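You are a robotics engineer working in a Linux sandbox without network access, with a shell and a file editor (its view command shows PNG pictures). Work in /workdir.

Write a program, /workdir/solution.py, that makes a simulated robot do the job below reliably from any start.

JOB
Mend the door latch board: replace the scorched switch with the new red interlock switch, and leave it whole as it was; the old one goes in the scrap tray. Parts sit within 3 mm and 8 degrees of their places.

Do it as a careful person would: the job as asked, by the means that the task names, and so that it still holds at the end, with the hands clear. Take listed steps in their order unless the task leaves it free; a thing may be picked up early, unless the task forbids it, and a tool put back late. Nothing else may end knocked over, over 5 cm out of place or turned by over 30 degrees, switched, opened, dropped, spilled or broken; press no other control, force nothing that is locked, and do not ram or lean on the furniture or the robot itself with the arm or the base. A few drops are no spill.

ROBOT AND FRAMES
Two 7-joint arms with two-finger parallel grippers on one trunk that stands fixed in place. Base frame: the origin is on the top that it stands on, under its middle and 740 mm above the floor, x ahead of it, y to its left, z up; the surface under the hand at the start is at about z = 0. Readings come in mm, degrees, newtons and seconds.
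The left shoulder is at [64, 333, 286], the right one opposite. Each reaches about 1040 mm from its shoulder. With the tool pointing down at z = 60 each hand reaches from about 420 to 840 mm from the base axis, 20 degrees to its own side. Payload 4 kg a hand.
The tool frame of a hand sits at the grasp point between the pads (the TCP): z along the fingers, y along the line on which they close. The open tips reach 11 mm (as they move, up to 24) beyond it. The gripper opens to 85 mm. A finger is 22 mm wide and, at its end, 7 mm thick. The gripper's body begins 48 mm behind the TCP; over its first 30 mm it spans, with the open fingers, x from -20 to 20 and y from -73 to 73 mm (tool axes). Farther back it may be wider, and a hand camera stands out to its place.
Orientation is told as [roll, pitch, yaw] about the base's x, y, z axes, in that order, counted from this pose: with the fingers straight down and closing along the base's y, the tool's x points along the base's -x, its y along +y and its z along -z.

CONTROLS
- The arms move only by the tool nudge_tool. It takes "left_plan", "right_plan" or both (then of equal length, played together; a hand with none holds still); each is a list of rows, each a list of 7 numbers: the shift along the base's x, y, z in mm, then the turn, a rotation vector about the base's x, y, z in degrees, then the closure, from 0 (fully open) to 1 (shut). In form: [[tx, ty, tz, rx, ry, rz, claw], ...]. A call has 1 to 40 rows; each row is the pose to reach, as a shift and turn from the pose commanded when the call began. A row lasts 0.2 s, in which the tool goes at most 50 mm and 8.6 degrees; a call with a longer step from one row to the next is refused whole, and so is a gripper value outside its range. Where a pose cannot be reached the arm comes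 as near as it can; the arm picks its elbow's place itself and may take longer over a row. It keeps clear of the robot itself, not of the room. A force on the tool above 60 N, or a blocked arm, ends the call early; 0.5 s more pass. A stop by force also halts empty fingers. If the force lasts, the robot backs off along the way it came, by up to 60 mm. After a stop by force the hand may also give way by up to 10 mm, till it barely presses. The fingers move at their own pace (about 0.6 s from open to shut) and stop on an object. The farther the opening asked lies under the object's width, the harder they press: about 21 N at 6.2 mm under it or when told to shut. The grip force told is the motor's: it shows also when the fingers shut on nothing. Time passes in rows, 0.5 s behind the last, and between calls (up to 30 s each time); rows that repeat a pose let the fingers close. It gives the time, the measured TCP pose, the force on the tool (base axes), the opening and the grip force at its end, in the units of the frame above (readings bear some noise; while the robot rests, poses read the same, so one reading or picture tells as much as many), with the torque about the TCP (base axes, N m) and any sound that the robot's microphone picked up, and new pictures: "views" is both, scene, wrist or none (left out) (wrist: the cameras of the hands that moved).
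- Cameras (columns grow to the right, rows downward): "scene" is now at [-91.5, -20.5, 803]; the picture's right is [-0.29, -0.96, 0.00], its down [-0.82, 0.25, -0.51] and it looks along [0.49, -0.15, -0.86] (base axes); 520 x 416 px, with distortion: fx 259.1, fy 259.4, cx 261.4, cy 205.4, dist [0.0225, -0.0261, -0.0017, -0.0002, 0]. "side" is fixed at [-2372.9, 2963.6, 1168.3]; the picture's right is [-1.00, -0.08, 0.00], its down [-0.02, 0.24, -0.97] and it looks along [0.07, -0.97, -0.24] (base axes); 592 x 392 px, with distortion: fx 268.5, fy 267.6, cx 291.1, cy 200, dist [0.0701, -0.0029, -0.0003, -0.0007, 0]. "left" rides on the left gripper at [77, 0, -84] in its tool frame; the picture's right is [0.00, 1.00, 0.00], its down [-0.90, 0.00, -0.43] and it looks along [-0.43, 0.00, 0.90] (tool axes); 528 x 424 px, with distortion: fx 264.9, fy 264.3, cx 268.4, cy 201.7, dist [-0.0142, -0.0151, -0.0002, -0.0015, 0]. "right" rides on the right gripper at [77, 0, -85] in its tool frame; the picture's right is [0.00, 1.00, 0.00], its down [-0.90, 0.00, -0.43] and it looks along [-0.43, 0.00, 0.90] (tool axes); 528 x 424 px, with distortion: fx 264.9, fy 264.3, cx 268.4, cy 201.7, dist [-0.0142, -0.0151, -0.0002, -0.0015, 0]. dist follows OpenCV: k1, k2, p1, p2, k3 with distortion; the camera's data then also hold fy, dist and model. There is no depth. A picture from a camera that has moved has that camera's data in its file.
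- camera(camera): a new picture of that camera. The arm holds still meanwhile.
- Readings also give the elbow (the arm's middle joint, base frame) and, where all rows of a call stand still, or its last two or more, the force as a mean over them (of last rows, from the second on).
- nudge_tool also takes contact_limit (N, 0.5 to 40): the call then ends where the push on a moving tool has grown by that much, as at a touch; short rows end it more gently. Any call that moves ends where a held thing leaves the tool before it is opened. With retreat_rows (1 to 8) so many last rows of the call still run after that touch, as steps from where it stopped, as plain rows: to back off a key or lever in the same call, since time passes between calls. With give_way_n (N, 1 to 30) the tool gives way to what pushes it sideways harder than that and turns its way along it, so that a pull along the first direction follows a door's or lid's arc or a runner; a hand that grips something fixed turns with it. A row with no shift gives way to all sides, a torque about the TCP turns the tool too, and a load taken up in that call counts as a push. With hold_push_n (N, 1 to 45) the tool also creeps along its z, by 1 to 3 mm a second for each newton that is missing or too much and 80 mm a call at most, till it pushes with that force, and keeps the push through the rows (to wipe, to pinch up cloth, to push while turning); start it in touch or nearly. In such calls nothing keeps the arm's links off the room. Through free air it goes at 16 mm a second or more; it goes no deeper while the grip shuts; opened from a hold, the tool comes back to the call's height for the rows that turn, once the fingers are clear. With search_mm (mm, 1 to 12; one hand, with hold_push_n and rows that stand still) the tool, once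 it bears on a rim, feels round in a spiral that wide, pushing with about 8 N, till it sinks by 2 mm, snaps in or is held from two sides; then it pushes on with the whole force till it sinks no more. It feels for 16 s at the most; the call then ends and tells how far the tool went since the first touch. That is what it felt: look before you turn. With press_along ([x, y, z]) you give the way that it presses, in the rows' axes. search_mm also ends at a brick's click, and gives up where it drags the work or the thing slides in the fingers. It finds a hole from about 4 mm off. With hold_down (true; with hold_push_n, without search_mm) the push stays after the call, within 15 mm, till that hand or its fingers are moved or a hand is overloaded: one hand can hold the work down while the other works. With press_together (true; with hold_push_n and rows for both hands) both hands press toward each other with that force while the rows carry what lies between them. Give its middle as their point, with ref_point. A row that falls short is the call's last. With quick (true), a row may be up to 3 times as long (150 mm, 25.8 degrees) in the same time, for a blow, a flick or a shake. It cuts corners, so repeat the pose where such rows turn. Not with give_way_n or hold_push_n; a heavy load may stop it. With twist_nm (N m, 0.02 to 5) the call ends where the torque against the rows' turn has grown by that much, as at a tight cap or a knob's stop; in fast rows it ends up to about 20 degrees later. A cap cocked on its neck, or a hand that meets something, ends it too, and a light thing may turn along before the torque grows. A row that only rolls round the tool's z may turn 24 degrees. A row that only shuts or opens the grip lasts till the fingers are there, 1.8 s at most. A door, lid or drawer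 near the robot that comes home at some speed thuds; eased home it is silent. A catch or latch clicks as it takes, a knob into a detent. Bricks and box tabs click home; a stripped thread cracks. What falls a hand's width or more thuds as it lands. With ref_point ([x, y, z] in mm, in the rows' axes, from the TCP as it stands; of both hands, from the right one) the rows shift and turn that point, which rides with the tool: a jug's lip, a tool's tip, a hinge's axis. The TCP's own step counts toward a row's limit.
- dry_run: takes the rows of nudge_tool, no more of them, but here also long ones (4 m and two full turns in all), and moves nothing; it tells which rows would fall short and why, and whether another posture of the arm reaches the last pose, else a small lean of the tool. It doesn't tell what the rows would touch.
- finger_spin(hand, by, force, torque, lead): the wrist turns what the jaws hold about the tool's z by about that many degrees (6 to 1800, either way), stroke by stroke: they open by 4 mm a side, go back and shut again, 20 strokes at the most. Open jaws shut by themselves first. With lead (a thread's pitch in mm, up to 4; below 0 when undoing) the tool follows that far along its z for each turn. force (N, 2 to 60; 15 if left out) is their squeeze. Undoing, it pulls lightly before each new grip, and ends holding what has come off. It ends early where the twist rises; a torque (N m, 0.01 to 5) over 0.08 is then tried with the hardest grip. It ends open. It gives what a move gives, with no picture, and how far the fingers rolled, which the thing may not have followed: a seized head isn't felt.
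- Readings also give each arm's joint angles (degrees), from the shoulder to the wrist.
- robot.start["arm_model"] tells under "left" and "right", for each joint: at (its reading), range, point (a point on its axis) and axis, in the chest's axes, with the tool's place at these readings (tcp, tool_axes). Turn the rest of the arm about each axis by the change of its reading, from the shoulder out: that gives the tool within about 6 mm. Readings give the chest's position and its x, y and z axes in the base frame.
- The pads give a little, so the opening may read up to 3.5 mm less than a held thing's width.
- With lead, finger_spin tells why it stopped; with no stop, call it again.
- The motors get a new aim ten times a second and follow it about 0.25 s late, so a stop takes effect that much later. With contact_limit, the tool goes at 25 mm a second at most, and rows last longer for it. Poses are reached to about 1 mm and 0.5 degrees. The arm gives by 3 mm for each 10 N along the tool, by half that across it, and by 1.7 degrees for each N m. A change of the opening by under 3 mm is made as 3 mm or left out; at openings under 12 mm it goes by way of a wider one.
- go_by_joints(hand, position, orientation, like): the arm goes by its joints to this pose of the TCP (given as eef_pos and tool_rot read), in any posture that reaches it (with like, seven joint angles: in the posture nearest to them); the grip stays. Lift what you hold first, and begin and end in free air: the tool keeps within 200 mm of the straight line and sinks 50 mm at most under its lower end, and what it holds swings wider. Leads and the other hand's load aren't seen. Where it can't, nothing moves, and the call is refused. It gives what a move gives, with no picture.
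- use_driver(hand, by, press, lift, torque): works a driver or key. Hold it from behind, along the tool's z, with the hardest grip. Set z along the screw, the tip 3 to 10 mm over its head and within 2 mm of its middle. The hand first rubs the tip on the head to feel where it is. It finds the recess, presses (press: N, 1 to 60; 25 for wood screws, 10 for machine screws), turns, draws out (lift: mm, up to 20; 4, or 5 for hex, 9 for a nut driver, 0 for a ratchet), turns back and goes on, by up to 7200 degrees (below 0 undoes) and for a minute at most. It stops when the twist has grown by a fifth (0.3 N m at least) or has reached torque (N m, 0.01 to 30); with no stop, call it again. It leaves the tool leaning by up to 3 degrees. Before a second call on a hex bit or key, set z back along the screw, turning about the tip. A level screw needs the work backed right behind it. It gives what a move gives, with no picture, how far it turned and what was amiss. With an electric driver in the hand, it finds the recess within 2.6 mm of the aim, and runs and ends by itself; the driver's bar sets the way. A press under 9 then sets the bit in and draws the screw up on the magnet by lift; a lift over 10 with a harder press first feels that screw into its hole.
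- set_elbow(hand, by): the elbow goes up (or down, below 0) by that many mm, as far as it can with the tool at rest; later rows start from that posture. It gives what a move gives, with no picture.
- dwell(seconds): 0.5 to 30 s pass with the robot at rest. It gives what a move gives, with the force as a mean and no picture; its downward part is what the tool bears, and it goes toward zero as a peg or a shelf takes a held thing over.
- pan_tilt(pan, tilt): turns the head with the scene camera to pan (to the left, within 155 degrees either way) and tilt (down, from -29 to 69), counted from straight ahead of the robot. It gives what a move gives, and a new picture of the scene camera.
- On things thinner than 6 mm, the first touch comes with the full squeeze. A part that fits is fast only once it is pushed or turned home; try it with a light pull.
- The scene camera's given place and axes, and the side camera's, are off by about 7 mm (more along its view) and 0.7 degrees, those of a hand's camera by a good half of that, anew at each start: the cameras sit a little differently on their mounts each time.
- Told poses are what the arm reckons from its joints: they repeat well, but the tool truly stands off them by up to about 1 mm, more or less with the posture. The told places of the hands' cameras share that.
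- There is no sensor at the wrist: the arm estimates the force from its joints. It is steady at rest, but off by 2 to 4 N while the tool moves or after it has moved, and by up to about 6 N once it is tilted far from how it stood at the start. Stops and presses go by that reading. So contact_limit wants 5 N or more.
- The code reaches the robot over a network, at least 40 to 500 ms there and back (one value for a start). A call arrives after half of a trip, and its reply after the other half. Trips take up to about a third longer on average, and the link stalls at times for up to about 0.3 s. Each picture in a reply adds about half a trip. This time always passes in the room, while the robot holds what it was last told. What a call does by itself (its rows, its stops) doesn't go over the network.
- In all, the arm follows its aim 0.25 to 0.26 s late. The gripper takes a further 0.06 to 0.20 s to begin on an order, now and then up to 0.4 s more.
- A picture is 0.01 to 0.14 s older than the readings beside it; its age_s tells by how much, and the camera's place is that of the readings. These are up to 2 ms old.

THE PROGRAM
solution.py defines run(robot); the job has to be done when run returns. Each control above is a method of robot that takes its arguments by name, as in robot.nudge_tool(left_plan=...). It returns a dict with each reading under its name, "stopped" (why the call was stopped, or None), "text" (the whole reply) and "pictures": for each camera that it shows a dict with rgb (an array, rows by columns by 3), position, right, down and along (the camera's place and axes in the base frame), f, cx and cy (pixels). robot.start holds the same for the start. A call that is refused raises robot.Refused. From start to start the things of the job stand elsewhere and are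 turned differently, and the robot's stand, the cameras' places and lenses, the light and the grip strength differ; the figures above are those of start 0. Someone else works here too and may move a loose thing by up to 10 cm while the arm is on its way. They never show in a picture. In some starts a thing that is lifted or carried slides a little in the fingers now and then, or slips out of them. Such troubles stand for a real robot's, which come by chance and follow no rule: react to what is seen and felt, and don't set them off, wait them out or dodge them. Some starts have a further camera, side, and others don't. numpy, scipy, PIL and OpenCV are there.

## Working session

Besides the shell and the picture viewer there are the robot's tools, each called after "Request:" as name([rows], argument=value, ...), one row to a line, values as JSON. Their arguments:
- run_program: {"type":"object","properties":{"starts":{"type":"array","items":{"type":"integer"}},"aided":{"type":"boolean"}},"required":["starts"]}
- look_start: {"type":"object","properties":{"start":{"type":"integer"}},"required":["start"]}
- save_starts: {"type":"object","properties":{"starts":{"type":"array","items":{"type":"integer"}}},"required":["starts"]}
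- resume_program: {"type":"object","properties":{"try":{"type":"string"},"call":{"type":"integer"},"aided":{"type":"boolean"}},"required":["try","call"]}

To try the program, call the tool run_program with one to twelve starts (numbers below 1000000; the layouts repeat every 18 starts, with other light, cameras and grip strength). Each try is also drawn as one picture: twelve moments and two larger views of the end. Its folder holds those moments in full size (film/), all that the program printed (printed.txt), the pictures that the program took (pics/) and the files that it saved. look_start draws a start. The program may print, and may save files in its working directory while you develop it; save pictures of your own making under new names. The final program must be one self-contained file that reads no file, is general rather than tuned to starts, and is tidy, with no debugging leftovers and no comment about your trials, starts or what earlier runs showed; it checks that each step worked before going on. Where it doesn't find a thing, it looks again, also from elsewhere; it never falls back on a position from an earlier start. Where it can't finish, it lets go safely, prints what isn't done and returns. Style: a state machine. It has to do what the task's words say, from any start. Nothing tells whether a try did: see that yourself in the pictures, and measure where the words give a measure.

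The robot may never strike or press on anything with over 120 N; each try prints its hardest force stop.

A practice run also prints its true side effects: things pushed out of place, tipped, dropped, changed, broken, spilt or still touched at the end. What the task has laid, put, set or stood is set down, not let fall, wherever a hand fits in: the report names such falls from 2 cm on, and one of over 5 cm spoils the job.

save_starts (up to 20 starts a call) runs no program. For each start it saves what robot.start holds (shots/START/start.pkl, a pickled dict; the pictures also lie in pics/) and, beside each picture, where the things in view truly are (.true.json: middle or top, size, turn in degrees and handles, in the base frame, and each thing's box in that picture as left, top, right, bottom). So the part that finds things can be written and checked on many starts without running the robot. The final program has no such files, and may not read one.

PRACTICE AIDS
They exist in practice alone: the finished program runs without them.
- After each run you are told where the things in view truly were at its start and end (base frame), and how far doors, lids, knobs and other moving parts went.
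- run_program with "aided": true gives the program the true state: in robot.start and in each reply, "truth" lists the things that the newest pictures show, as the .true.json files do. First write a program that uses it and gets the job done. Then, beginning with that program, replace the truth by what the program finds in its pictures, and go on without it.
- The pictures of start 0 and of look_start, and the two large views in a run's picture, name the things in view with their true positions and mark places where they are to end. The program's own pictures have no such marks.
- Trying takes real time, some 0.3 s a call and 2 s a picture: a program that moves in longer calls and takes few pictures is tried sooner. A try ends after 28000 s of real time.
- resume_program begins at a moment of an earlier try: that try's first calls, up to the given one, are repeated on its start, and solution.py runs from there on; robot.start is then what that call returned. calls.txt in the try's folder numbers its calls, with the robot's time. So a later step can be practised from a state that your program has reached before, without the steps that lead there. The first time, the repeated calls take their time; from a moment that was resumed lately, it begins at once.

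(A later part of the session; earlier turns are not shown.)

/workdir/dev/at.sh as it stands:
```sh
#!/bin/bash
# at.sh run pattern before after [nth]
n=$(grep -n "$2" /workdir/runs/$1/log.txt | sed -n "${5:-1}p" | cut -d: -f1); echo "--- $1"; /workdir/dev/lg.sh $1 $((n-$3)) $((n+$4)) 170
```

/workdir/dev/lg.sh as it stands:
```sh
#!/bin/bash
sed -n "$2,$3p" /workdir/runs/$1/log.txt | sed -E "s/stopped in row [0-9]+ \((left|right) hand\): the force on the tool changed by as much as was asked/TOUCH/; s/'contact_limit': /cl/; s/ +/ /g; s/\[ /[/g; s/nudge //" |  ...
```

```bash
cd /workdir && grep -l "== press_cap" runs/*/log.txt; for r in $(grep -l "== press_cap" runs/03*/log.txt | cut -d/ -f2); do dev/at.sh $r "== press_cap" 14 22; done; grep -l "#202 nudge l n=17" runs/*/log.txt
```

```text
runs/019_start21/log.txt
runs/021_start7/log.txt
runs/024_start0/log.txt
runs/024_start6/log.txt
runs/036_start56/log.txt
runs/038_start2/log.txt
--- 036_start56
 #163 r n=8 d=[-3. 1.4 -20.8] {cl7.0} -> [276.2 114.2 79. ] [-0.2 0.1 -54.1] F=[3.2 0.7 1.7] o=18.1 el=608 
 look v045 right [276.2 114.2 79. ] y-54.1 t0.1
 fit CAP [278.69 112.31 51.9 ] y-114.0 t-0.2 d=[0.82 0.44 0. ] dy=0.00 sup=0.56
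 fit BOARD [247. 51.73 0. ] y-114.0 t-0.0 d=[0.45 -0.25 0. ] dy=0.04 sup=0.95
 #165 r n=1 d=[-0.4 -0.7 0. ] -> [275.9 113.4 78.9] [-0.2 0.2 -54.1] F=[1.3 -0.9 -0.8] o=18.1 el=609 
 #166 r n=18 d=[0.1 0.1 -17.9] {cl7.0} -> [276.1 113.9 71.5] [-0.2 0.2 -54.1] F=[0.9 -1.3 0.4] o=18.1 el=605 TOUCH; the commanded pose now lies on the row's line, as far 
 #167 r n=2 d=[0. 0. 0.] {'hold_push_n': 9.0, 'search_mm': 4.0} -> [278.4 112.1 63.4] [0.3 0.1 -54.2] F=[1.9 0.3 1.7] o=17.7 el=603 stopped in row 2 (right hand): it sank
 #168 r n=17 d=[0. 0. -8.] {cl24.0} -> [278.5 112.3 63.3] [0.1 0. -54.2] F=[0.1 -4. 16.8] o=17.7 el=602 
 #169 r n=1 d=[0. 0. 7.9] {cl40.0} -> [278.4 112.2 63.4] [0.4 0.1 -54.2] F=[2. 0.1 1.3] o=17.7 el=603 
 #170 r n=4 d=[0. 0. 0.] -> [278.4 112.2 63.4] [0.4 0.1 -54.2] F=[1.8 0. 0.7] o=30.0 el=603 ['heard: snap']
 #171 r n=4 d=[0. 0. 36.7] -> [278.2 111.9 100.2] [0.4 0.1 -54.2] F=[0. -0.9 -1.4] o=30.0 el=619 
 look v046 right [278.2 111.9 100.2] y-54.2 t0.1
 fit BOARD [246.82 51.96 0. ] y-114.0 t-0.0 d=[-0.18 0.24 0. ] dy=-0.01 sup=0.95
 fit CAP [277.22 112.58 40. ] y-114.0 t-0.0 d=[-1.37 0.32 0. ] dy=0.00 sup=0.57
== press_cap t=295.1 cpu=25
 #173 r n=1 d=[0.2 0.2 -0.1] -> [278.3 112.2 100.2] [-0.1 -0.1 -54.2] F=[0.8 -0.9 -0.6] o=30.0 el=618 
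 #174 r n=4 d=[0. 0. 0.] -> [278.3 112.2 100.1] [-0.1 -0.1 -54.2] F=[0.8 -1. -0.5] o=26.8 el=618 
 look v047 right [278.3 112.2 100.1] y-54.2 t-0.1
 fit BOARD [246.87 52.07 0. ] y-113.9 t-0.0 d=[0.05 0.11 0. ] dy=0.05 sup=0.95
 #176 r n=4 d=[0. 0. 0.] -> [278.3 112.2 100.1] [-0.1 -0.1 -54.2] F=[0.7 -0.9 -0.6] o=0.0 el=618 
 #177 r n=3 d=[0.2 0.2 -8.7] {cl7.0} -> [278.7 112.5 91.1] [-0.1 -0.1 -53.7] F=[1.3 -0.4 0.9] o=0.0 el=614 
 #178 r n=19 d=[0. 0. -18.] {cl7.0} -> [278.6 112.2 78.2] [-0.1 -0.1 -53.7] F=[1.4 0.2 1.3] o=0.0 el=608 TOUCH; the commanded pose now lies on the row's line, as far alon
 #179 r n=40 d=[0. 0. -25.] {cl24.0} -> [278.9 112.7 78.2] [-0.1 -0.1 -53.7] F=[0.9 -0.8 -0.2] o=0.0 el=608 TOUCH; the commanded pose now lies on the row's line, as far a
 #180 r n=1 d=[-0.3 -0.5 0. ] {cl40.0} -> [278.4 111.8 78.2] [-0.1 -0.1 -53.7] F=[1. -0.5 -0.2] o=0.0 el=609 
 #181 r n=3 d=[0. 0. 21.8] -> [278.6 112.1 99.4] [0. -0.1 -53.7] F=[1.9 -0.5 -0.2] o=0.0 el=618 
 look v048 right [278.6 112.1 99.4] y-53.7 t-0.1
 fit BOARD [247.04 51.95 0. ] y-114.0 t-0.0 d=[0.17 -0.12 0. ] dy=-0.09 sup=0.93
 fit CAP [278.91 111.62 40. ] y-114.0 t-0.0 d=[0.06 -0.6 0. ] dy=0.00 sup=0.52
== fit_cap t=311.4 cpu=26
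 #183 r n=5 d=[-94.4 35.6 0.2] -> [184. 148.3 100.5] [0.1 0.2 -90.3] F=[1.5 -0.6 -1.4] o=0.0 el=617 
 #184 r n=4 d=[0. 0. 0.] -> [183.9 148.3 100.1] [0.1 0.1 -90.3] F=[1. -0.6 -0.1] o=27.9 el=617 
 look v049 right [183.9 148.3 100.1] y-90.3 t0.1
 fit CAP [184.21 147.46 -0. ] y-120.0 t0.0 d=[0. -0.35 0. ] dy=0.00 sup=0.83
 #186 r n=2 d=[0.1 -0.6 -52.7] -> [184.2 146.9 47.3] [0.1 0.1 -90.3] F=[2.1 -0.5 0.1] o=27.9 el=592 
 look v050 right [184.2 146.9 47.3] y-90.3 t0.1
 fit CAP [184.08 147.98 -0. ] y-120.0 t0.0 d=[-0.12 0.52 0. ] dy=0.00 sup=0.67
 #188 r n=7 d=[-0.1 0.7 -20. ] {cl7.0} -> [184.5 147.2 26.8] [0.1 0. -89.8] F=[0.3 0.2 -1. ] o=27.9 el=581 
--- 038_start2
 look v053 right [224. -11.5 230.6] y17.8 t0.1
 spot ['CAP'] 1.00 [235.8 -9.95 0. ] y0.0 t-0.0
== examine t=354.6 cpu=35
 #203 r n=4 d=[0. 0. 0.] -> [224.1 -11.5 230.2] [-0.1 0.2 17.7] F=[0.3 -0.1 0.1] o=85.2 el=697 
 #204 r n=4 d=[-31.3 -11. -148.2] -> [192.3 -22.3 81.2] [0.1 -0.1 16.1] F=[-0.1 -0.1 0.8] o=85.2 el=665 
 look v054 right [192.3 -22.3 81.2] y16.1 t-0.1
 #206 r n=12 d=[30.7 55.7 0.2] -> [222.7 33.1 81.9] [0.1 0.2 -73.9] F=[-0.9 0.1 0.3] o=85.2 el=645 
 look v055 right [222.7 33.1 81.9] y-73.9 t0.2
 #208 r n=12 d=[55.9 -30.6 0. ] -> [279.5 2.3 82.3] [0. 0.1 -163.7] F=[-1.2 0.9 1.2] o=85.2 el=625 
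 #209 go_by r n=1 d=[0 0 0] -> [279.3 2.7 82. ] [0.1 -0.1 -163.6] F=[-0.1 -0.8 1.9] o=85.2 el=647 
 look v056 right [279.3 2.7 82. ] y-163.6 t-0.1
 #211 r n=13 d=[-30.9 -55.9 0. ] -> [248.1 -53.4 81.9] [-0.1 -0.1 106.1] F=[0.2 1.2 0.6] o=85.2 el=661 
 look v057 right [248.1 -53.4 81.9] y106.1 t-0.1
 EXAM v057 retainer cap c=[223.5 -11.4 47.5] up=[0. 0. 1.] BOARD sup=0.74 truth c=[223.0, -11.0, 49.0] tilt=0 err=1.6
== press_cap t=370.0 cpu=37
 #213 r n=15 d=[-24.8 41.9 18. ] -> [223.5 -11.1 99.9] [0. -0.1 -144.4] F=[0.7 -0.1 0.3] o=85.2 el=667 
 #214 r n=4 d=[0. 0. 0.] -> [223.3 -11.2 100.1] [0. 0. -144.5] F=[0.7 0. 0.5] o=27.6 el=667 
 look v058 right [223.3 -11.2 100.1] y-144.5 t0.0
 fit BOARD [247.92 52.21 0. ] y-114.3 t-0.0 d=[0.65 -0.29 0. ] dy=-0.04 sup=0.94
 #216 r n=4 d=[0. 0. 0.] -> [223.3 -11.2 100.1] [0. 0. -144.5] F=[0.7 -0.1 0.5] o=0.0 el=667 
 #217 r n=3 d=[0.7 -0.4 -8.6] {cl7.0} -> [223.9 -12.2 91.6] [0. 0. -144.5] F=[-0.6 1.1 2. ] o=0.0 el=663 
 #218 r n=19 d=[0. 0. -18.] {cl7.0} -> [224.2 -11.5 80. ] [0. 0. -144.5] F=[-0.5 -0.3 2.9] o=0.0 el=658 TOUCH; the commanded pose now lies on the row's line, as far along
 #219 r n=40 d=[0. 0. -25.] {cl24.0} -> [224.1 -11.1 78.6] [0. 0. -144.5] F=[-0.3 0.8 2.5] o=0.0 el=657 TOUCH; the commanded pose now lies on the row's line, as far along
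 #220 r n=1 d=[0.1 -0.4 0. ] {cl40.0} -> [224.4 -12.1 78.7] [0. 0. -144.5] F=[-0.2 1.4 1.5] o=0.0 el=658 
 #221 r n=3 d=[0. 0. 21.4] -> [224.2 -12.6 99.5] [0. 0. -144.5] F=[-0.4 -0.7 0.5] o=0.0 el=667 
 look v059 right [224.2 -12.6 99.5] y-144.5 t0.0
 fit BOARD [248.03 52.09 0. ] y-114.3 t-0.0 d=[0.1 -0.12 0. ] dy=-0.02 sup=0.95
 fit CAP [224.67 -11.74 40. ] y-114.3 t-0.0 d=[0.52 -0. 0. ] dy=0.00 sup=0.94
== inspect t=390.9 cpu=38
 #223 r n=18 d=[46.3 -149.1 80.2] -> [270.2 -161.5 180.3] [0. 0. 83.7] F=[-1.1 2.5 1.1] o=0.0 el=705 
 look v060 right [270.2 -161.5 180.3] y83.7 t0.0
 spot ['SCORCHED'] 0.54 [238.79 -187.88 4. ] y50.0 t-0.0
 #225 r n=8 d=[-33.7 246.3 -50.1] -> [236.5 85.3 129.2] [-0.3 0.3 109.1] F=[-1.2 -1.5 1.5] o=0.0 el=645 
 look v061 right [236.5 85.3 129.2] y109.1 t0.3
 #227 r n=20 d=[25. -11.6 0.1] -> [261.5 73.7 129.8] [0.2 0.2 -101. ] F=[-2.2 0.7 0.9] o=0.0 el=639 
 #228 r n=16 d=[19.5 -10.3 0.1] -> [280.8 63.2 129.5] [0. -0.2 19. ] F=[-0.9 0.4 0.9] o=0.0 el=595 
 look v062 right [280.8 63.2 129.5] y19.0 t-0.2
runs/036_start61/log.txt
```

```bash
cd /workdir && dev/at.sh 036_start61 "#202 nudge" 8 8; dev/at.sh 021_start7 "== press_cap" 12 14; grep -h "cl24\|': 24" runs/0[12]*/log.txt | grep -v snap | cut -c1-200 | head -20; grep -h "stopped in row.*as much as was asked" runs/036_start56/log.txt | head -1
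```

```text
--- 036_start61
 fit BOARD [361.63 -274.06 0. ] y-55.9 t-0.0 d=[1.11 0.1 0. ] dy=0.07 sup=1.00
 fit CAP [402.84 -327.49 70.29] y-56.2 t-0.2 d=[0.87 0.63 0. ] dy=0.00 sup=0.67
 #198 l n=7 d=[0.4 -0.5 -18.4] {cl7.0} -> [398.4 -325.9 81. ] [0.3 12.1 153.8] F=[1.7 -1.1 1.6] o=17.8 el=462 
 look v054 left [398.4 -325.9 81. ] y153.7 t12.1
 fit CAP [403.33 -327.6 51.41] y-56.2 t-0.1 d=[-0.2 0.22 0. ] dy=0.00 sup=0.78
 fit BOARD [361.65 -274.15 0. ] y-55.9 t-0.0 d=[0.02 -0.08 0. ] dy=-0.05 sup=0.97
 #200 l n=1 d=[0.2 -0.3 0. ] -> [398.4 -326. 81.5] [0.4 12.1 153.8] F=[1.6 -1.2 1.5] o=17.8 el=462 
 #201 l n=18 d=[0. -0.1 -18. ] {cl7.0} -> [398.3 -325.6 69.5] [0. 12.1 154.1] F=[0.1 0.8 1.7] o=17.8 el=456 TOUCH; the commanded pose now lies on the row's line, as far a
 #202 l n=17 d=[0. 0. -8.] {cl24.0} -> [398.5 -325.8 69.1] [0.1 12.3 154.1] F=[-2.2 5.3 11.3] o=17.8 el=457 
 #203 l n=1 d=[0. 0. 7.6] {cl40.0} -> [398.5 -325.4 68.1] [-0.2 12.1 154. ] F=[-0.5 0.5 1.2] o=17.8 el=455 ['heard: snap']
 #204 l n=4 d=[0. 0. 0.] -> [398.8 -326.2 69. ] [-0.2 12.1 154.1] F=[1.3 -0.8 2. ] o=30.0 el=454 
 #205 l n=4 d=[0. 0. 30.9] -> [398.7 -326.5 100.2] [-0.1 12.1 154.1] F=[0.4 0.5 -1.1] o=30.0 el=465 
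 look v055 left [398.7 -326.5 100.2] y154.1 t12.1
 fit BOARD [361.58 -273.99 0. ] y-56.0 t-0.0 d=[-0.07 0.15 0. ] dy=-0.01 sup=1.00
 fit CAP [403.97 -327.14 40. ] y-56.0 t-0.0 d=[0.58 0.67 0. ] dy=0.00 sup=0.57
== inspect t=402.1 cpu=24
 #207 l n=16 d=[-84.9 478.1 299.9] -> [313.3 151.9 399.8] [0.1 0. -171.2] F=[0.5 -0.7 1.1] o=30.0 el=707 
--- 021_start7
 fit CAP [325.67 -215.7 52.01] y-55.6 t0.1 d=[-0.55 -0.91 0. ] dy=0.00 sup=0.75
 fit BOARD [361.19 -274.44 0. ] y-55.5 t-0.0 d=[0.18 -0.37 0. ] dy=-0.04 sup=0.95
 #349 l n=1 d=[0.8 0.6 0. ] -> [328.4 -220.9 81.6] [-0.1 -12. 94.5] F=[0.4 -0.4 -2.2] o=17.9 el=468 
 #350 l n=19 d=[-0.2 0. -18.2] {cl7.0} -> [327.3 -219.9 73.8] [-0.1 -12.1 94.5] F=[-0.6 1.8 -1.5] o=17.9 el=466 TOUCH; the commanded pose now lies on the row's line, as f
 #351 l n=2 d=[0. 0. 0.] {'hold_push_n': 9.0, 'search_mm': 4.0} -> [327.4 -219.7 68.1] [0.3 -12. 94.3] F=[-1.3 -1.4 0.1] o=17.7 el=464 stopped in row 2 (left hand): it sa
 #352 l n=17 d=[0. 0. -8.] {cl32.0} -> [327.4 -220. 67.9] [0.4 -12. 94.3] F=[-3. 2.6 13.1] o=17.7 el=463 
 #353 l n=1 d=[0. 0. 7.8] {cl40.0} -> [327.4 -220. 67.8] [0.3 -12. 94.3] F=[-1. -1.9 1.1] o=17.7 el=464 
 #354 l n=4 d=[0. 0. 0.] -> [327.4 -219.9 67.8] [0.2 -12. 94.3] F=[-0.7 -2.4 0.2] o=29.9 el=464 
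 #355 l n=4 d=[0. 0. 32.1] -> [327.5 -219.4 100.5] [0.2 -11.9 94.3] F=[-1. 0.2 -2.5] o=29.9 el=478 
 look v099 left [327.5 -219.4 100.5] y94.3 t-11.9
 fit BOARD [361.24 -273.99 0. ] y-55.5 t-0.0 d=[0.06 0.45 0. ] dy=0.00 sup=0.94
 fit CAP [326.32 -215.03 40. ] y-55.5 t-0.0 d=[-0.16 0.35 0. ] dy=0.00 sup=0.79
== press_cap t=821.9 cpu=248
 #357 l n=2 d=[-1. 4.3 -0.2] -> [325.8 -215.5 99.9] [0. -0.2 94.3] F=[1.3 -1.8 -2.8] o=29.9 el=533 
 #358 l n=4 d=[0. 0. 0.] -> [326.3 -215.3 99.7] [0.2 -0.2 94.4] F=[1.2 -2.2 -2.1] o=27.3 el=533 
 look v100 left [326.3 -215.3 99.7] y94.4 t-0.2
 fit BOARD [361.1 -274.31 0. ] y-55.5 t-0.0 d=[-0.15 -0.32 0. ] dy=0.03 sup=0.94
 #360 l n=4 d=[0. 0. 0.] -> [326.3 -215.3 99.7] [0.2 -0.2 94.4] F=[1.2 -2.1 -2.1] o=0.0 el=533 
 #361 l n=3 d=[0. -0.4 -8.4] {cl7.0} -> [326.3 -215.7 91.7] [0.2 -0.2 94.4] F=[-0.7 -0.7 -1.9] o=0.0 el=529 
 #362 l n=19 d=[0. 0. -18.] {cl7.0} -> [325.9 -215.7 78.6] [0.2 -0.2 94.3] F=[-0.3 -0.3 0.4] o=0.0 el=524 TOUCH; the commanded pose now lies on the row's line, as far alo
 #363 l n=33 d=[0. 0. -16.] {cl32.0} -> [327. -217.1 78.2] [-0.2 0.1 94.4] F=[-4.7 6.2 24.4] o=0.0 el=524 
 #364 l n=1 d=[0. 0. 15.6] {cl40.0} -> [326.4 -215.6 78.6] [0. -0.1 94.4] F=[-0.8 0.6 1.8] o=0.0 el=525 
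 #365 l n=3 d=[0. 0. 21.8] -> [326.2 -216.3 100.3] [0. 0. 94.4] F=[1.1 0. -1.1] o=0.0 el=534 
 look v101 left [326.2 -216.3 100.3] y94.4 t0.0
 fit BOARD [361.33 -274.21 0. ] y-55.6 t-0.0 d=[0.24 0.1 0. ] dy=-0.04 sup=0.95
 fit CAP [326.02 -215.26 40. ] y-55.6 t-0.0 d=[-0.56 0.34 0. ] dy=0.00 sup=0.73
!! the retainer cap was not pushed hard enough
  #245 nudge r n=40 d=[  0.   0. -25.] {'contact_limit': 24.0} -> [ 439.4 -246.3   78.4] [  0.1  -0.1 -53.8] F=[ 0.  -0.9  2.2] o=0.0 el=643 stopped in row 20 (right hand): the force on the tool chang
  #198 nudge r n=40 d=[  0.   0. -25.] {'contact_limit': 24.0} -> [160.2 -36.4  80.1] [ -0.2  -0.2 164.6] F=[-0.9  0.   1.8] o=0.0 el=669 stopped in row 17 (right hand): the force on the tool changed 
  #418 nudge l n=17 d=[ 0.  0. -8.] {'contact_limit': 24.0} -> [ 406.2 -323.3   68.9] [-0.2 12.4 64.3] F=[-2.8  3.6  8.3] o=17.7 el=432  
  #35 nudge r n=19 d=[  0.1   0.  -36.8] {'contact_limit': 7.0} -> [210.5 -82.8  29.5] [ -0.1  -0.2 -29.8] F=[ 1.2 -0.5 -1. ] o=17.7 el=645 stopped in row 17 (right hand): the force on the tool changed by as much as was asked; the commanded pose now lies on the row's line, as far along as the tool got 
```

```bash
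cd /workdir && cat > solution.py <<'E'
def run(robot):
    print(robot.start["text"][:1500])
    r = robot.camera(camera="left")
    print([t for t in r.get("truth", []) if "cap" in t["name"]])
E
```

```text
(no output)
```

Request:
resume_program(try="040_start79", call=175, aided=true)

```text
start 79: the program ran to its end; ended at 326 s after 1 calls; force stops 0; side effects: lb cap1 is still touched; picture: runs/041_start79/film.png
truly, at the start (base frame, mm): latch board middle [365.0, -272.0, 24.0], turned -56.0 degrees; grey monitor switch middle [347.0, -237.0, 24.0], turned -56.0 degrees; red interlock switch middle [180.0, -230.0, 5.0], turned -8.0 degrees; blue sensing switch middle [392.0, -303.0, 24.0], turned -56.0 degrees; keeper bar middle [365.0, -272.0, 34.0], turned -56.0 degrees; retainer cap middle [327.0, -216.0, 47.0], turned -56.0 degrees; retainer cap middle [404.0, -328.0, 47.0], turned -56.0 degrees; scorched switch middle [369.0, -270.0, 24.0], turned -56.0 degrees; scrap top [511.0, -387.0, 4.0], turned -45.0 degrees; leaflet middle [481.0, -50.0, 133.0], turned -57.0 degrees; scrap tray middle [511.0, -387.0, 12.0], turned -45.0 degrees
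truly, at the end (base frame, mm): latch board middle [365.0, -272.0, 24.0], turned -56.0 degrees; blue sensing switch middle [392.0, -303.0, 24.0], turned -56.0 degrees; keeper bar middle [365.0, -272.0, 34.0], turned -56.0 degrees; retainer cap middle [327.0, -215.0, 47.0], turned -56.0 degrees; retainer cap middle [404.0, -328.0, 48.0], turned -55.0 degrees; scorched switch middle [513.0, -387.0, 9.0], turned -45.0 degrees; scrap top [511.0, -387.0, 4.0], turned -45.0 degrees; scrap tray middle [511.0, -387.0, 12.0], turned -45.0 degrees; leaflet middle [481.0, -50.0, 133.0], turned -57.0 degrees
time: 326.1
left_eef_pos: [399.6, -326.0, 69.5]
left_tool_rot: [0.2, 12.3, 154.2]
left_contact_force: [-3.8, 4.1, 10.4]
left_moment: [-0.13, -0.2, 0.1]
left_opening: 17.9
left_gripper_force: 22.5
left_joint angles: [65.1, 65.9, -2.0, 40.0, 10.5, 64.8, -43.7]
left_elbow: [226.1, -16.0, 458.1]
right_eef_pos: [125.5, -282.1, 1224.0]
right_tool_rot: [155.7, 25.9, -11.0]
right_contact_force: [2.8, 0.4, -3.3]
right_moment: [0.15, -0.42, -0.23]
right_opening: 28.5
right_gripper_force: 0.0
right_joint angles: [34.3, -25.1, 0.1, 40.2, -1.2, 19.8, 40.8]
right_elbow: [-83.9, -434.8, 667.2]
left joints allow a turn about the tool's z of: [230.0, -140.0]
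chest position: [0.0, 0.0, 285.7]
chest axes: [[1.0, 0.0, 0.0001], [0.0, 1.0, -0.0001], [-0.0001, 0.0001, 1.0]]
[{'name': 'retainer cap', 'centre': [327.0, -215.0, 47.0], 'size': [18.0, 18.0, 15.0], 'yaw': -56.0, 'tilt': 0, 'foot_top_z': [40.0, 55.0]}, {'name': 'retainer cap', 'centre': [404.0, -328.0, 48.0], 'size': [18.0, 18.0, 15.0], 'yaw': -55.0, 'tilt': 0, 'foot_top_z': [41.0, 56.0]}]
```

Request:
resume_program(try="040_start79", call=186, aided=true)

```text
start 79: the program ran to its end; ended at 349 s after 1 calls; force stops 0; side effects: lb cap1 is still touched; picture: runs/042_start79/film.png
truly, at the start (base frame, mm): latch board middle [365.0, -272.0, 24.0], turned -56.0 degrees; grey monitor switch middle [347.0, -237.0, 24.0], turned -56.0 degrees; red interlock switch middle [180.0, -230.0, 5.0], turned -8.0 degrees; blue sensing switch middle [392.0, -303.0, 24.0], turned -56.0 degrees; keeper bar middle [365.0, -272.0, 34.0], turned -56.0 degrees; retainer cap middle [327.0, -216.0, 47.0], turned -56.0 degrees; retainer cap middle [404.0, -328.0, 47.0], turned -56.0 degrees; scorched switch middle [369.0, -270.0, 24.0], turned -56.0 degrees; scrap top [511.0, -387.0, 4.0], turned -45.0 degrees; leaflet middle [481.0, -50.0, 133.0], turned -57.0 degrees; scrap tray middle [511.0, -387.0, 12.0], turned -45.0 degrees
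truly, at the end (base frame, mm): latch board middle [365.0, -272.0, 24.0], turned -56.0 degrees; blue sensing switch middle [392.0, -303.0, 24.0], turned -56.0 degrees; keeper bar middle [365.0, -272.0, 34.0], turned -56.0 degrees; retainer cap middle [327.0, -215.0, 47.0], turned -56.0 degrees; scorched switch middle [513.0, -387.0, 9.0], turned -45.0 degrees; scrap top [511.0, -387.0, 4.0], turned -45.0 degrees; scrap tray middle [511.0, -387.0, 12.0], turned -45.0 degrees; leaflet middle [481.0, -50.0, 133.0], turned -57.0 degrees
time: 348.5
left_eef_pos: [408.6, -330.5, 81.6]
left_tool_rot: [0.1, 12.0, 154.2]
left_contact_force: [-1.7, 0.2, 2.6]
left_moment: [-0.08, -0.04, 0.05]
left_opening: 0.0
left_gripper_force: 12.8
left_joint angles: [64.6, 67.3, -2.0, 34.5, 10.0, 69.1, -42.2]
left_elbow: [231.1, -18.0, 448.1]
right_eef_pos: [125.6, -282.2, 1224.0]
right_tool_rot: [155.7, 25.9, -11.0]
right_contact_force: [3.3, 0.3, -2.9]
right_moment: [0.11, -0.46, -0.18]
right_opening: 28.5
right_gripper_force: 0.0
right_joint angles: [34.3, -25.1, 0.1, 40.2, -1.2, 19.8, 40.8]
right_elbow: [-83.9, -434.8, 667.2]
left joints allow a turn about the tool's z of: [230.0, -140.0]
chest position: [0.0, 0.0, 285.7]
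chest axes: [[1.0, 0.0, 0.0], [0.0, 1.0, 0.0], [0.0, 0.0, 1.0]]
stopped in row 34 (left hand): the force on the tool changed by as much as was asked; the commanded pose now lies on the row's line, as far along as the tool got
[{'name': 'retainer cap', 'centre': [327.0, -215.0, 47.0], 'size': [18.0, 18.0, 15.0], 'yaw': -56.0, 'tilt': 0, 'foot_top_z': [40.0, 55.0]}]
```

```bash
cd /workdir && grep -h heard runs/03[67]*/log.txt | sed -E "s/.*n=[0-9]+ d=\[[^]]*\] (\{[^}]*\})?.*\[('heard.*)\]/\1 \2/" | sort | uniq -c; cat > dev/probe_head.py <<'E'
import numpy as np, re
def mk(robot, side="left"):
    def go(tag, rows, claw=1.0, **o):
        rows = [list(r) + [0] * (6 - len(r)) + [claw] for r in rows]
        r = robot.nudge_tool(**{side + "_plan": rows}, **o)
        print(tag, r[side + "_eef_pos"], r[side + "_tool_rot"], "F", r[side + "_contact_force"], "o", r[side + "_opening"], (r["stopped"] or "")[:60], re.findall(r"heard[^\n]*", r["text"]))
        return r
    return go
def line(d, n): return [np.array(d) * (k + 1) / n for k in range(n)]
E
cat dev/probe_head.py > solution.py; cat >> solution.py <<'E'
def run(robot):
    go = mk(robot)
    for k in range(9):
        r = go(f"down {8+2*(k+1)}", line([0, 0, -2.], 4))
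    r = robot.camera(camera="left")
    print([t['centre'] for t in r.get("truth", []) if "cap" in t["name"]])
E
```

```text
      3  'heard: pop'
      1  'heard: snap'
     28 {'contact_limit': 24.0} 'heard: snap'
     29 {'contact_limit': 35.0} 'heard: pop'
      1 {'contact_limit': 40.0} 'heard: snap'
```

Request:
resume_program(try="040_start79", call=175, aided=true)

```text
start 79: the program ran to its end; ended at 340 s after 10 calls; force stops 0; side effects: lb keeper is still touched; lb cap1 is still touched; picture: runs/043_start79/film.png
truly, at the start (base frame, mm): latch board middle [365.0, -272.0, 24.0], turned -56.0 degrees; grey monitor switch middle [347.0, -237.0, 24.0], turned -56.0 degrees; red interlock switch middle [180.0, -230.0, 5.0], turned -8.0 degrees; blue sensing switch middle [392.0, -303.0, 24.0], turned -56.0 degrees; keeper bar middle [365.0, -272.0, 34.0], turned -56.0 degrees; retainer cap middle [327.0, -216.0, 47.0], turned -56.0 degrees; retainer cap middle [404.0, -328.0, 47.0], turned -56.0 degrees; scorched switch middle [369.0, -270.0, 24.0], turned -56.0 degrees; scrap top [511.0, -387.0, 4.0], turned -45.0 degrees; leaflet middle [481.0, -50.0, 133.0], turned -57.0 degrees; scrap tray middle [511.0, -387.0, 12.0], turned -45.0 degrees
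truly, at the end (base frame, mm): latch board middle [365.0, -272.0, 24.0], turned -56.0 degrees; blue sensing switch middle [392.0, -303.0, 24.0], turned -56.0 degrees; keeper bar middle [365.0, -272.0, 34.0], turned -56.0 degrees; retainer cap middle [327.0, -215.0, 47.0], turned -56.0 degrees; retainer cap middle [404.0, -328.0, 47.0], turned -57.0 degrees; scorched switch middle [513.0, -387.0, 9.0], turned -45.0 degrees; scrap top [511.0, -387.0, 4.0], turned -45.0 degrees; scrap tray middle [511.0, -387.0, 12.0], turned -45.0 degrees; leaflet middle [481.0, -50.0, 133.0], turned -57.0 degrees
down 10 [399.3, -325.5, 68.6] [0.1, 12.2, 154.2] F [-5.0, 7.0, 13.3] o 17.6  ['heard: snap']
down 12 [399.3, -325.5, 68.5] [0.1, 12.2, 154.2] F [-5.6, 8.2, 15.8] o 17.6  []
down 14 [399.3, -325.5, 68.3] [0.2, 12.4, 154.3] F [-4.3, 7.5, 16.9] o 17.6  []
down 16 [399.7, -325.7, 67.8] [0.2, 12.5, 154.3] F [-4.8, 7.9, 18.1] o 17.6  []
down 18 [400.1, -325.6, 67.1] [0.2, 12.5, 154.3] F [-4.7, 9.1, 19.3] o 17.6  []
down 20 [400.3, -325.7, 66.1] [0.2, 12.5, 154.3] F [-5.2, 8.0, 20.1] o 17.6  []
down 22 [400.4, -326.1, 65.3] [0.2, 12.5, 154.3] F [-5.3, 8.8, 22.8] o 17.6  []
down 24 [400.4, -326.2, 65.3] [0.1, 12.5, 154.3] F [-6.0, 10.0, 25.4] o 17.6  []
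down 26 [400.4, -326.2, 65.2] [0.0, 12.5, 154.3] F [-6.1, 10.3, 26.4] o 17.6  []
[[327.0, -215.0, 47.0], [404.0, -328.0, 47.0]]
```

```bash
cd /workdir && cat dev/probe_head.py > solution.py; cat >> solution.py <<'E'
def run(robot):
    go = mk(robot)
    print(robot.start["left_eef_pos"], robot.start["left_contact_force"])
    for k in range(8):
        r = go(f"down {3*(k+1)}", line([0, 0, -3.], 4))
    for k in range(4):
        F = np.array(r["left_contact_force"]); d = F * [1, 1, 0] * 0.15
        r = go(f"relief {d.round(1)}", line(d, 3))
    r = go("up", line([0, 0, 50.], 10))
    r = go("open", [[0, 0, 0]] * 4, claw=0.5)
    r = robot.camera(camera="left")
    print([t['centre'] for t in r.get("truth", []) if "cap" in t["name"]])
E
```

```text
(no output)
```

Request:
resume_program(try="040_start79", call=185, aided=true)

```text
start 79: the program ran to its end; ended at 363 s after 15 calls; force stops 0; side effects: none; picture: runs/044_start79/film.png
truly, at the start (base frame, mm): latch board middle [365.0, -272.0, 24.0], turned -56.0 degrees; grey monitor switch middle [347.0, -237.0, 24.0], turned -56.0 degrees; red interlock switch middle [180.0, -230.0, 5.0], turned -8.0 degrees; blue sensing switch middle [392.0, -303.0, 24.0], turned -56.0 degrees; keeper bar middle [365.0, -272.0, 34.0], turned -56.0 degrees; retainer cap middle [327.0, -216.0, 47.0], turned -56.0 degrees; retainer cap middle [404.0, -328.0, 47.0], turned -56.0 degrees; scorched switch middle [369.0, -270.0, 24.0], turned -56.0 degrees; scrap top [511.0, -387.0, 4.0], turned -45.0 degrees; leaflet middle [481.0, -50.0, 133.0], turned -57.0 degrees; scrap tray middle [511.0, -387.0, 12.0], turned -45.0 degrees
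truly, at the end (base frame, mm): latch board middle [365.0, -272.0, 24.0], turned -56.0 degrees; grey monitor switch middle [347.0, -237.0, 24.0], turned -56.0 degrees; red interlock switch middle [369.0, -270.0, 24.0], turned -56.0 degrees; blue sensing switch middle [392.0, -303.0, 24.0], turned -56.0 degrees; keeper bar middle [365.0, -272.0, 34.0], turned -56.0 degrees; retainer cap middle [404.0, -327.0, 49.0], turned -55.0 degrees; scorched switch middle [513.0, -387.0, 9.0], turned -45.0 degrees; scrap top [511.0, -387.0, 4.0], turned -45.0 degrees; scrap tray middle [511.0, -387.0, 12.0], turned -45.0 degrees; leaflet middle [481.0, -50.0, 133.0], turned -57.0 degrees
[408.2, -329.7, 81.6] [-1.7, 0.1, 2.1]
down 3 [408.2, -329.8, 81.5] [0.1, 12.0, 154.2] F [-2.2, 1.1, 5.4] o 0.0  []
down 6 [408.3, -330.1, 81.5] [0.1, 12.0, 154.2] F [-2.9, 2.7, 8.8] o 0.0  []
down 9 [408.5, -330.3, 81.3] [0.3, 12.2, 154.2] F [-2.9, 2.7, 11.8] o 0.0  []
down 12 [408.8, -330.8, 81.3] [0.3, 12.2, 154.2] F [-3.7, 4.2, 15.1] o 0.0  []
down 15 [409.0, -331.1, 81.3] [0.4, 12.3, 154.2] F [-3.8, 4.4, 18.0] o 0.0  []
down 18 [409.4, -331.5, 81.2] [0.5, 12.3, 154.2] F [-4.5, 6.0, 21.5] o 0.0  []
down 21 [409.6, -331.9, 81.2] [0.6, 12.5, 154.2] F [-3.7, 5.8, 24.1] o 0.0  []
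down 24 [409.5, -332.7, 81.3] [0.6, 12.6, 154.2] F [-4.3, 7.0, 26.4] o 0.0  []
relief [-0.6  1.   0. ] [409.5, -333.0, 81.3] [0.7, 12.7, 154.2] F [-3.6, 5.3, 26.8] o 0.0  []
relief [-0.5  0.8  0. ] [409.5, -333.3, 81.1] [0.9, 13.0, 154.3] F [-2.4, 2.2, 25.3] o 0.0  []
relief [-0.4  0.3  0. ] [409.4, -333.3, 81.1] [0.9, 13.0, 154.3] F [-2.5, 2.2, 25.4] o 0.0  []
relief [-0.4  0.3  0. ] [409.3, -333.2, 81.1] [1.0, 13.1, 154.3] F [-1.3, -0.2, 24.6] o 0.0  []
up [406.2, -327.6, 107.9] [-0.1, 12.0, 154.1] F [-0.2, -2.0, 0.1] o 0.0  []
open [406.2, -327.6, 107.8] [-0.1, 11.9, 154.1] F [-0.2, -2.0, 0.0] o 42.9  []
[[404.0, -327.0, 49.0]]
```

```bash
cd /workdir && cat dev/probe_head.py > solution.py; cat >> solution.py <<'E'
def run(robot):
    go = mk(robot)
    out = np.array([0.9, -0.436, 0]); side = np.array([0.436, 0.9, 0])
    home = np.array([408.2, -329.7, 88.0]); r = robot.start
    for a, b in ((4, 0), (-3, 0), (0, 2), (0, -2), (-6, 0), (-9, 0)):
        r = go("lift", line([0, 0, 6.], 2))
        r = go(f"to {a} {b}", line(home + a * out + b * side - r["left_eef_pos"], 3))
        r = go("  touch", line([0, 0, -14.], 14), contact_limit=7)
        r = go("  press", line([0, 0, -25.], 40), contact_limit=24)
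        if "snap" in r["text"]: break
    r = go("up", line([0, 0, 50.], 10))
    r = go("open", [[0, 0, 0]] * 4, claw=0.5)
    r = robot.camera(camera="left")
    print([t['centre'] for t in r.get("truth", []) if "cap" in t["name"]])
E
```

```text
(no output)
```

Request:
resume_program(try="040_start79", call=185, aided=true)

```text
start 79: the program ran to its end; ended at 423 s after 27 calls; force stops 0; side effects: none; picture: runs/045_start79/film.png
truly, at the start (base frame, mm): latch board middle [365.0, -272.0, 24.0], turned -56.0 degrees; grey monitor switch middle [347.0, -237.0, 24.0], turned -56.0 degrees; red interlock switch middle [180.0, -230.0, 5.0], turned -8.0 degrees; blue sensing switch middle [392.0, -303.0, 24.0], turned -56.0 degrees; keeper bar middle [365.0, -272.0, 34.0], turned -56.0 degrees; retainer cap middle [327.0, -216.0, 47.0], turned -56.0 degrees; retainer cap middle [404.0, -328.0, 47.0], turned -56.0 degrees; scorched switch middle [369.0, -270.0, 24.0], turned -56.0 degrees; scrap top [511.0, -387.0, 4.0], turned -45.0 degrees; leaflet middle [481.0, -50.0, 133.0], turned -57.0 degrees; scrap tray middle [511.0, -387.0, 12.0], turned -45.0 degrees
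truly, at the end (base frame, mm): latch board middle [365.0, -272.0, 24.0], turned -56.0 degrees; grey monitor switch middle [347.0, -237.0, 24.0], turned -56.0 degrees; red interlock switch middle [369.0, -270.0, 24.0], turned -56.0 degrees; blue sensing switch middle [392.0, -303.0, 24.0], turned -56.0 degrees; keeper bar middle [365.0, -272.0, 34.0], turned -56.0 degrees; retainer cap middle [404.0, -328.0, 49.0], turned -56.0 degrees; scorched switch middle [513.0, -387.0, 9.0], turned -45.0 degrees; scrap top [511.0, -387.0, 4.0], turned -45.0 degrees; scrap tray middle [511.0, -387.0, 12.0], turned -45.0 degrees; leaflet middle [481.0, -50.0, 133.0], turned -57.0 degrees
 changed []
  press [411.6, -332.0, 81.6] [0.4, 12.2, 154.1] F [-1.0, -1.1, 2.2] o 0.0 stopped in row 34 (left hand): the force on the tool changed []
lift [411.7, -331.5, 86.9] [0.0, 11.8, 154.1] F [-2.2, -0.3, 1.2] o 0.0  []
to -3 0 [405.3, -329.2, 88.6] [0.0, 11.8, 154.0] F [-0.9, -1.7, -1.2] o 0.0  []
  touch [405.3, -328.6, 81.3] [0.0, 11.8, 154.1] F [-1.6, -0.7, 1.2] o 0.0 stopped in row 12 (left hand): the force on the tool changed []
  press [405.1, -329.2, 81.5] [0.3, 11.9, 154.1] F [-2.3, 0.3, 1.2] o 0.0 stopped in row 32 (left hand): the force on the tool changed []
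lift [405.7, -328.8, 86.7] [-0.1, 11.9, 154.1] F [-1.5, -1.2, 0.2] o 0.0  []
to 0 2 [409.4, -327.3, 88.6] [-0.1, 11.9, 154.1] F [-1.5, -1.1, 0.3] o 0.0  []
  touch [409.1, -327.4, 81.6] [-0.2, 11.9, 154.0] F [-1.9, -0.9, 2.0] o 0.0 stopped in row 13 (left hand): the force on the tool changed []
  press [409.1, -328.3, 81.6] [0.2, 12.1, 154.0] F [-1.4, -1.1, 2.0] o 0.0 stopped in row 32 (left hand): the force on the tool changed []
lift [408.8, -327.5, 86.9] [0.1, 12.1, 154.0] F [-1.8, -0.3, 0.0] o 0.0  []
to 0 -2 [407.7, -331.7, 87.5] [0.1, 12.1, 154.0] F [-2.3, 0.3, -0.6] o 0.0  []
  touch [407.4, -331.8, 81.4] [0.1, 12.1, 154.0] F [-1.7, 0.0, 0.9] o 0.0 stopped in row 13 (left hand): the force on the tool changed []
  press [407.0, -332.1, 81.4] [0.1, 12.0, 154.0] F [-1.9, 0.7, 1.6] o 0.0 stopped in row 32 (left hand): the force on the tool changed []
lift [407.7, -331.2, 86.3] [0.1, 12.1, 154.0] F [-2.2, -1.7, 0.8] o 0.0  []
to -6 0 [402.5, -328.5, 89.3] [0.2, 12.2, 154.0] F [-2.1, -0.8, 0.4] o 0.0  []
  touch [402.1, -327.8, 81.4] [0.1, 12.0, 154.0] F [-2.5, 0.1, 0.8] o 0.0 stopped in row 14 (left hand): the force on the tool changed []
  press [402.3, -328.5, 81.3] [0.4, 12.0, 154.2] F [-1.5, -0.6, 2.1] o 0.0 stopped in row 32 (left hand): the force on the tool changed []
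lift [402.8, -327.6, 86.9] [-0.3, 12.0, 154.0] F [-0.7, -1.4, -0.1] o 0.0  []
to -9 0 [399.7, -326.0, 87.7] [-0.3, 12.0, 154.0] F [-1.3, -0.5, -0.3] o 0.0  []
  touch [399.6, -325.8, 81.4] [-0.3, 12.0, 154.0] F [-1.0, -0.9, -0.1] o 0.0 stopped in row 14 (left hand): the force on the tool changed []
  press [398.8, -326.4, 81.0] [0.0, 12.1, 154.1] F [-2.5, -2.0, 1.4] o 0.0 stopped in row 32 (left hand): the force on the tool changed []
up [400.1, -325.5, 131.0] [-0.1, 12.1, 154.2] F [-0.5, -0.7, 0.1] o 0.0  []
open [400.1, -325.5, 130.6] [-0.1, 12.1, 154.2] F [-0.5, -0.7, 0.1] o 42.9  []
[[404.0, -328.0, 49.0]]
```

```bash
cd /workdir && cat dev/probe_head.py > solution.py; cat >> solution.py <<'E'
def run(robot):
    go = mk(robot)
    r = go("lift", line([0, 0, 8.], 2))
    r = go("open", [[0, 0, 0]] * 4, claw=1 - 28 / 85.3)
    r = go("over", line(np.array([399.0, -325.6, 88]) - r["left_eef_pos"], 3), claw=1 - 28 / 85.3)
    r = go("down", line(np.array([399.0, -325.6, 68.3]) - r["left_eef_pos"], 6), claw=1 - 28 / 85.3, contact_limit=7)
    r = go("shut", [[0, 0, 0]] * 4)
    for k in range(8):
        r = go(f"down {2*(k+1)}", line([0, 0, -2.], 4))
        if "snap" in r["text"]: break
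    r = robot.camera(camera="left")
    print([t['centre'] for t in r.get("truth", []) if "cap" in t["name"]])
E
```

```text
(no output)
```

Request:
resume_program(try="040_start79", call=186, aided=true)

```text
start 79: the program ran to its end; ended at 369 s after 14 calls; force stops 0; side effects: lb cap1 is still touched; picture: runs/046_start79/film.png
truly, at the start (base frame, mm): latch board middle [365.0, -272.0, 24.0], turned -56.0 degrees; grey monitor switch middle [347.0, -237.0, 24.0], turned -56.0 degrees; red interlock switch middle [180.0, -230.0, 5.0], turned -8.0 degrees; blue sensing switch middle [392.0, -303.0, 24.0], turned -56.0 degrees; keeper bar middle [365.0, -272.0, 34.0], turned -56.0 degrees; retainer cap middle [327.0, -216.0, 47.0], turned -56.0 degrees; retainer cap middle [404.0, -328.0, 47.0], turned -56.0 degrees; scorched switch middle [369.0, -270.0, 24.0], turned -56.0 degrees; scrap top [511.0, -387.0, 4.0], turned -45.0 degrees; leaflet middle [481.0, -50.0, 133.0], turned -57.0 degrees; scrap tray middle [511.0, -387.0, 12.0], turned -45.0 degrees
truly, at the end (base frame, mm): latch board middle [365.0, -272.0, 24.0], turned -56.0 degrees; blue sensing switch middle [392.0, -303.0, 24.0], turned -56.0 degrees; keeper bar middle [365.0, -272.0, 34.0], turned -56.0 degrees; retainer cap middle [327.0, -215.0, 47.0], turned -56.0 degrees; retainer cap middle [404.0, -328.0, 49.0], turned -57.0 degrees; scorched switch middle [513.0, -387.0, 9.0], turned -45.0 degrees; scrap top [511.0, -387.0, 4.0], turned -45.0 degrees; scrap tray middle [511.0, -387.0, 12.0], turned -45.0 degrees; leaflet middle [481.0, -50.0, 133.0], turned -57.0 degrees
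lift [408.2, -329.8, 88.9] [0.1, 12.0, 154.2] F [-1.4, -0.8, 0.2] o 0.0  []
open [408.3, -329.8, 88.9] [0.1, 12.0, 154.2] F [-1.5, -0.8, 0.1] o 28.2  []
over [398.8, -325.6, 87.5] [0.1, 12.0, 154.1] F [0.5, -1.1, 0.7] o 28.2  []
down [399.1, -325.8, 68.9] [0.1, 12.0, 154.2] F [-0.5, -1.6, 0.4] o 28.2  []
shut [399.3, -325.3, 69.1] [0.0, 12.0, 154.2] F [-0.2, 0.8, 0.5] o 17.6  []
down 2 [399.3, -325.3, 69.1] [0.1, 12.0, 154.2] F [-0.8, 2.0, 2.6] o 17.6  []
down 4 [399.3, -325.3, 69.1] [0.1, 12.1, 154.3] F [-0.6, 3.6, 5.0] o 17.6  []
down 6 [399.3, -325.3, 69.0] [0.1, 12.2, 154.3] F [-1.4, 5.0, 7.5] o 17.6  []
down 8 [399.2, -325.3, 68.9] [0.1, 12.2, 154.3] F [-2.1, 6.4, 9.9] o 17.6  []
down 10 [399.3, -325.3, 68.8] [0.1, 12.2, 154.2] F [-3.5, 7.3, 12.2] o 17.6  []
down 12 [399.3, -325.4, 68.7] [-0.3, 12.1, 154.2] F [-4.6, 9.0, 13.6] o 17.6  []
down 14 [399.4, -325.5, 68.4] [-0.3, 12.3, 154.3] F [-4.5, 10.5, 16.2] o 17.6  []
down 16 [399.8, -325.4, 67.7] [-0.3, 12.3, 154.3] F [-4.9, 10.8, 17.8] o 17.6  []
[[327.0, -215.0, 47.0], [404.0, -328.0, 49.0]]
```

```bash
cd /workdir && cat dev/probe_head.py > solution.py; cat >> solution.py <<'E'
def run(robot):
    go = mk(robot)
    q = 1 - 28 / 85.3
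    r = go("lift", line([0, 0, 8.], 2))
    r = go("open", [[0, 0, 0]] * 4, claw=q)
    r = go("over", line(np.array([399.0, -325.6, 88]) - r["left_eef_pos"], 3), claw=q)
    r = go("down", line(np.array([399.0, -325.6, 68.3]) - r["left_eef_pos"], 6), claw=q, contact_limit=7)
    F0 = np.array(r["left_contact_force"])
    r = go("shut", [[0, 0, 0]] * 4)
    for k in range(10):
        d = (np.array(r["left_contact_force"]) - F0) * [0.2, 0.2, 0] + [0, 0, -2.]
        r = go(f"down {d.round(1)}", line(d, 4))
        if "snap" in r["text"]: break
    r = robot.camera(camera="left")
    print([t['centre'] for t in r.get("truth", []) if "cap" in t["name"]])
E
```

```text
(no output)
```

Request:
resume_program(try="040_start79", call=186, aided=true)

```text
start 79: the program ran to its end; ended at 371 s after 16 calls; force stops 0; side effects: lb cap1 is still touched; picture: runs/047_start79/film.png
truly, at the start (base frame, mm): latch board middle [365.0, -272.0, 24.0], turned -56.0 degrees; grey monitor switch middle [347.0, -237.0, 24.0], turned -56.0 degrees; red interlock switch middle [180.0, -230.0, 5.0], turned -8.0 degrees; blue sensing switch middle [392.0, -303.0, 24.0], turned -56.0 degrees; keeper bar middle [365.0, -272.0, 34.0], turned -56.0 degrees; retainer cap middle [327.0, -216.0, 47.0], turned -56.0 degrees; retainer cap middle [404.0, -328.0, 47.0], turned -56.0 degrees; scorched switch middle [369.0, -270.0, 24.0], turned -56.0 degrees; scrap top [511.0, -387.0, 4.0], turned -45.0 degrees; leaflet middle [481.0, -50.0, 133.0], turned -57.0 degrees; scrap tray middle [511.0, -387.0, 12.0], turned -45.0 degrees
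truly, at the end (base frame, mm): latch board middle [365.0, -272.0, 24.0], turned -56.0 degrees; blue sensing switch middle [392.0, -303.0, 24.0], turned -56.0 degrees; keeper bar middle [365.0, -272.0, 34.0], turned -56.0 degrees; retainer cap middle [327.0, -215.0, 47.0], turned -56.0 degrees; retainer cap middle [404.0, -327.0, 49.0], turned -58.0 degrees; scorched switch middle [513.0, -387.0, 9.0], turned -45.0 degrees; scrap top [511.0, -387.0, 4.0], turned -45.0 degrees; scrap tray middle [511.0, -387.0, 12.0], turned -45.0 degrees; leaflet middle [481.0, -50.0, 133.0], turned -57.0 degrees
lift [408.2, -329.8, 88.9] [0.1, 12.0, 154.2] F [-1.4, -0.8, 0.2] o 0.0  []
open [408.3, -329.8, 88.9] [0.1, 12.0, 154.2] F [-1.5, -0.8, 0.1] o 28.2  []
over [398.8, -325.6, 87.5] [0.1, 12.0, 154.1] F [0.5, -1.1, 0.7] o 28.2  []
down [399.1, -325.8, 68.9] [0.1, 12.0, 154.2] F [-0.5, -1.6, 0.4] o 28.2  []
shut [399.3, -325.3, 69.1] [0.0, 12.0, 154.2] F [-0.2, 0.8, 0.5] o 17.6  []
down [ 0.1  0.5 -2. ] [399.2, -325.0, 69.0] [0.1, 12.0, 154.2] F [-0.9, 1.5, 3.1] o 17.6  []
down [-0.1  0.6 -2. ] [399.2, -325.1, 69.0] [0.1, 12.1, 154.2] F [-1.2, 1.0, 4.9] o 17.6  []
down [-0.1  0.5 -2. ] [399.2, -325.1, 68.9] [0.0, 12.1, 154.2] F [-1.8, 2.0, 7.2] o 17.6  []
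down [-0.3  0.7 -2. ] [399.1, -325.0, 68.7] [0.2, 12.3, 154.2] F [-1.8, 1.9, 8.2] o 17.6  []
down [-0.3  0.7 -2. ] [399.1, -324.9, 68.6] [0.3, 12.4, 154.2] F [-1.3, 0.8, 10.6] o 17.6  []
down [-0.2  0.5 -2. ] [399.0, -324.9, 68.5] [0.3, 12.5, 154.2] F [-1.9, 1.8, 13.2] o 17.6  []
down [-0.3  0.7 -2. ] [399.1, -324.9, 68.5] [0.4, 12.7, 154.2] F [-1.8, 1.7, 15.1] o 17.6  []
down [-0.3  0.7 -2. ] [399.1, -324.8, 68.4] [0.5, 12.8, 154.2] F [-2.0, 0.9, 16.4] o 17.6  []
down [-0.3  0.5 -2. ] [399.1, -324.8, 68.3] [0.5, 12.8, 154.2] F [-2.5, 1.7, 17.9] o 17.6  []
down [-0.4  0.7 -2. ] [399.0, -324.8, 67.5] [0.6, 13.0, 154.2] F [-1.4, -0.1, 19.5] o 17.6  []
[[327.0, -215.0, 47.0], [404.0, -327.0, 49.0]]
```

```bash
cd /workdir && cat dev/probe_head.py > solution.py; cat >> solution.py <<'E'
def run(robot):
    go = mk(robot)
    q = 1 - 28 / 85.3
    r = go("lift", line([0, 0, 8.], 2))
    r = go("open", [[0, 0, 0]] * 4, claw=q)
    r = go("over", line(np.array([399.0, -325.6, 88]) - r["left_eef_pos"], 3), claw=q)
    r = go("down", line(np.array([399.0, -325.6, 68.3]) - r["left_eef_pos"], 6), claw=q, contact_limit=7)
    r = go("shut", [[0, 0, 0]] * 4)
    r = go("lift", line([0, 0, 3.], 3))
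    for dx, dy in ((0.3, -1.0), (0, -1.0), (1, 0), (1, 0)):
        r = go(f"shift", line([dx, dy, 0], 2))
        r = go(f"  down", line([0, 0, -15.], 24))
        if "snap" in r["text"]: break
        r = go(f"  up", line([0, 0, 15.], 8))
    r = robot.camera(camera="left")
    print([t['centre'] for t in r.get("truth", []) if "cap" in t["name"]])
E
```

```text
(no output)
```

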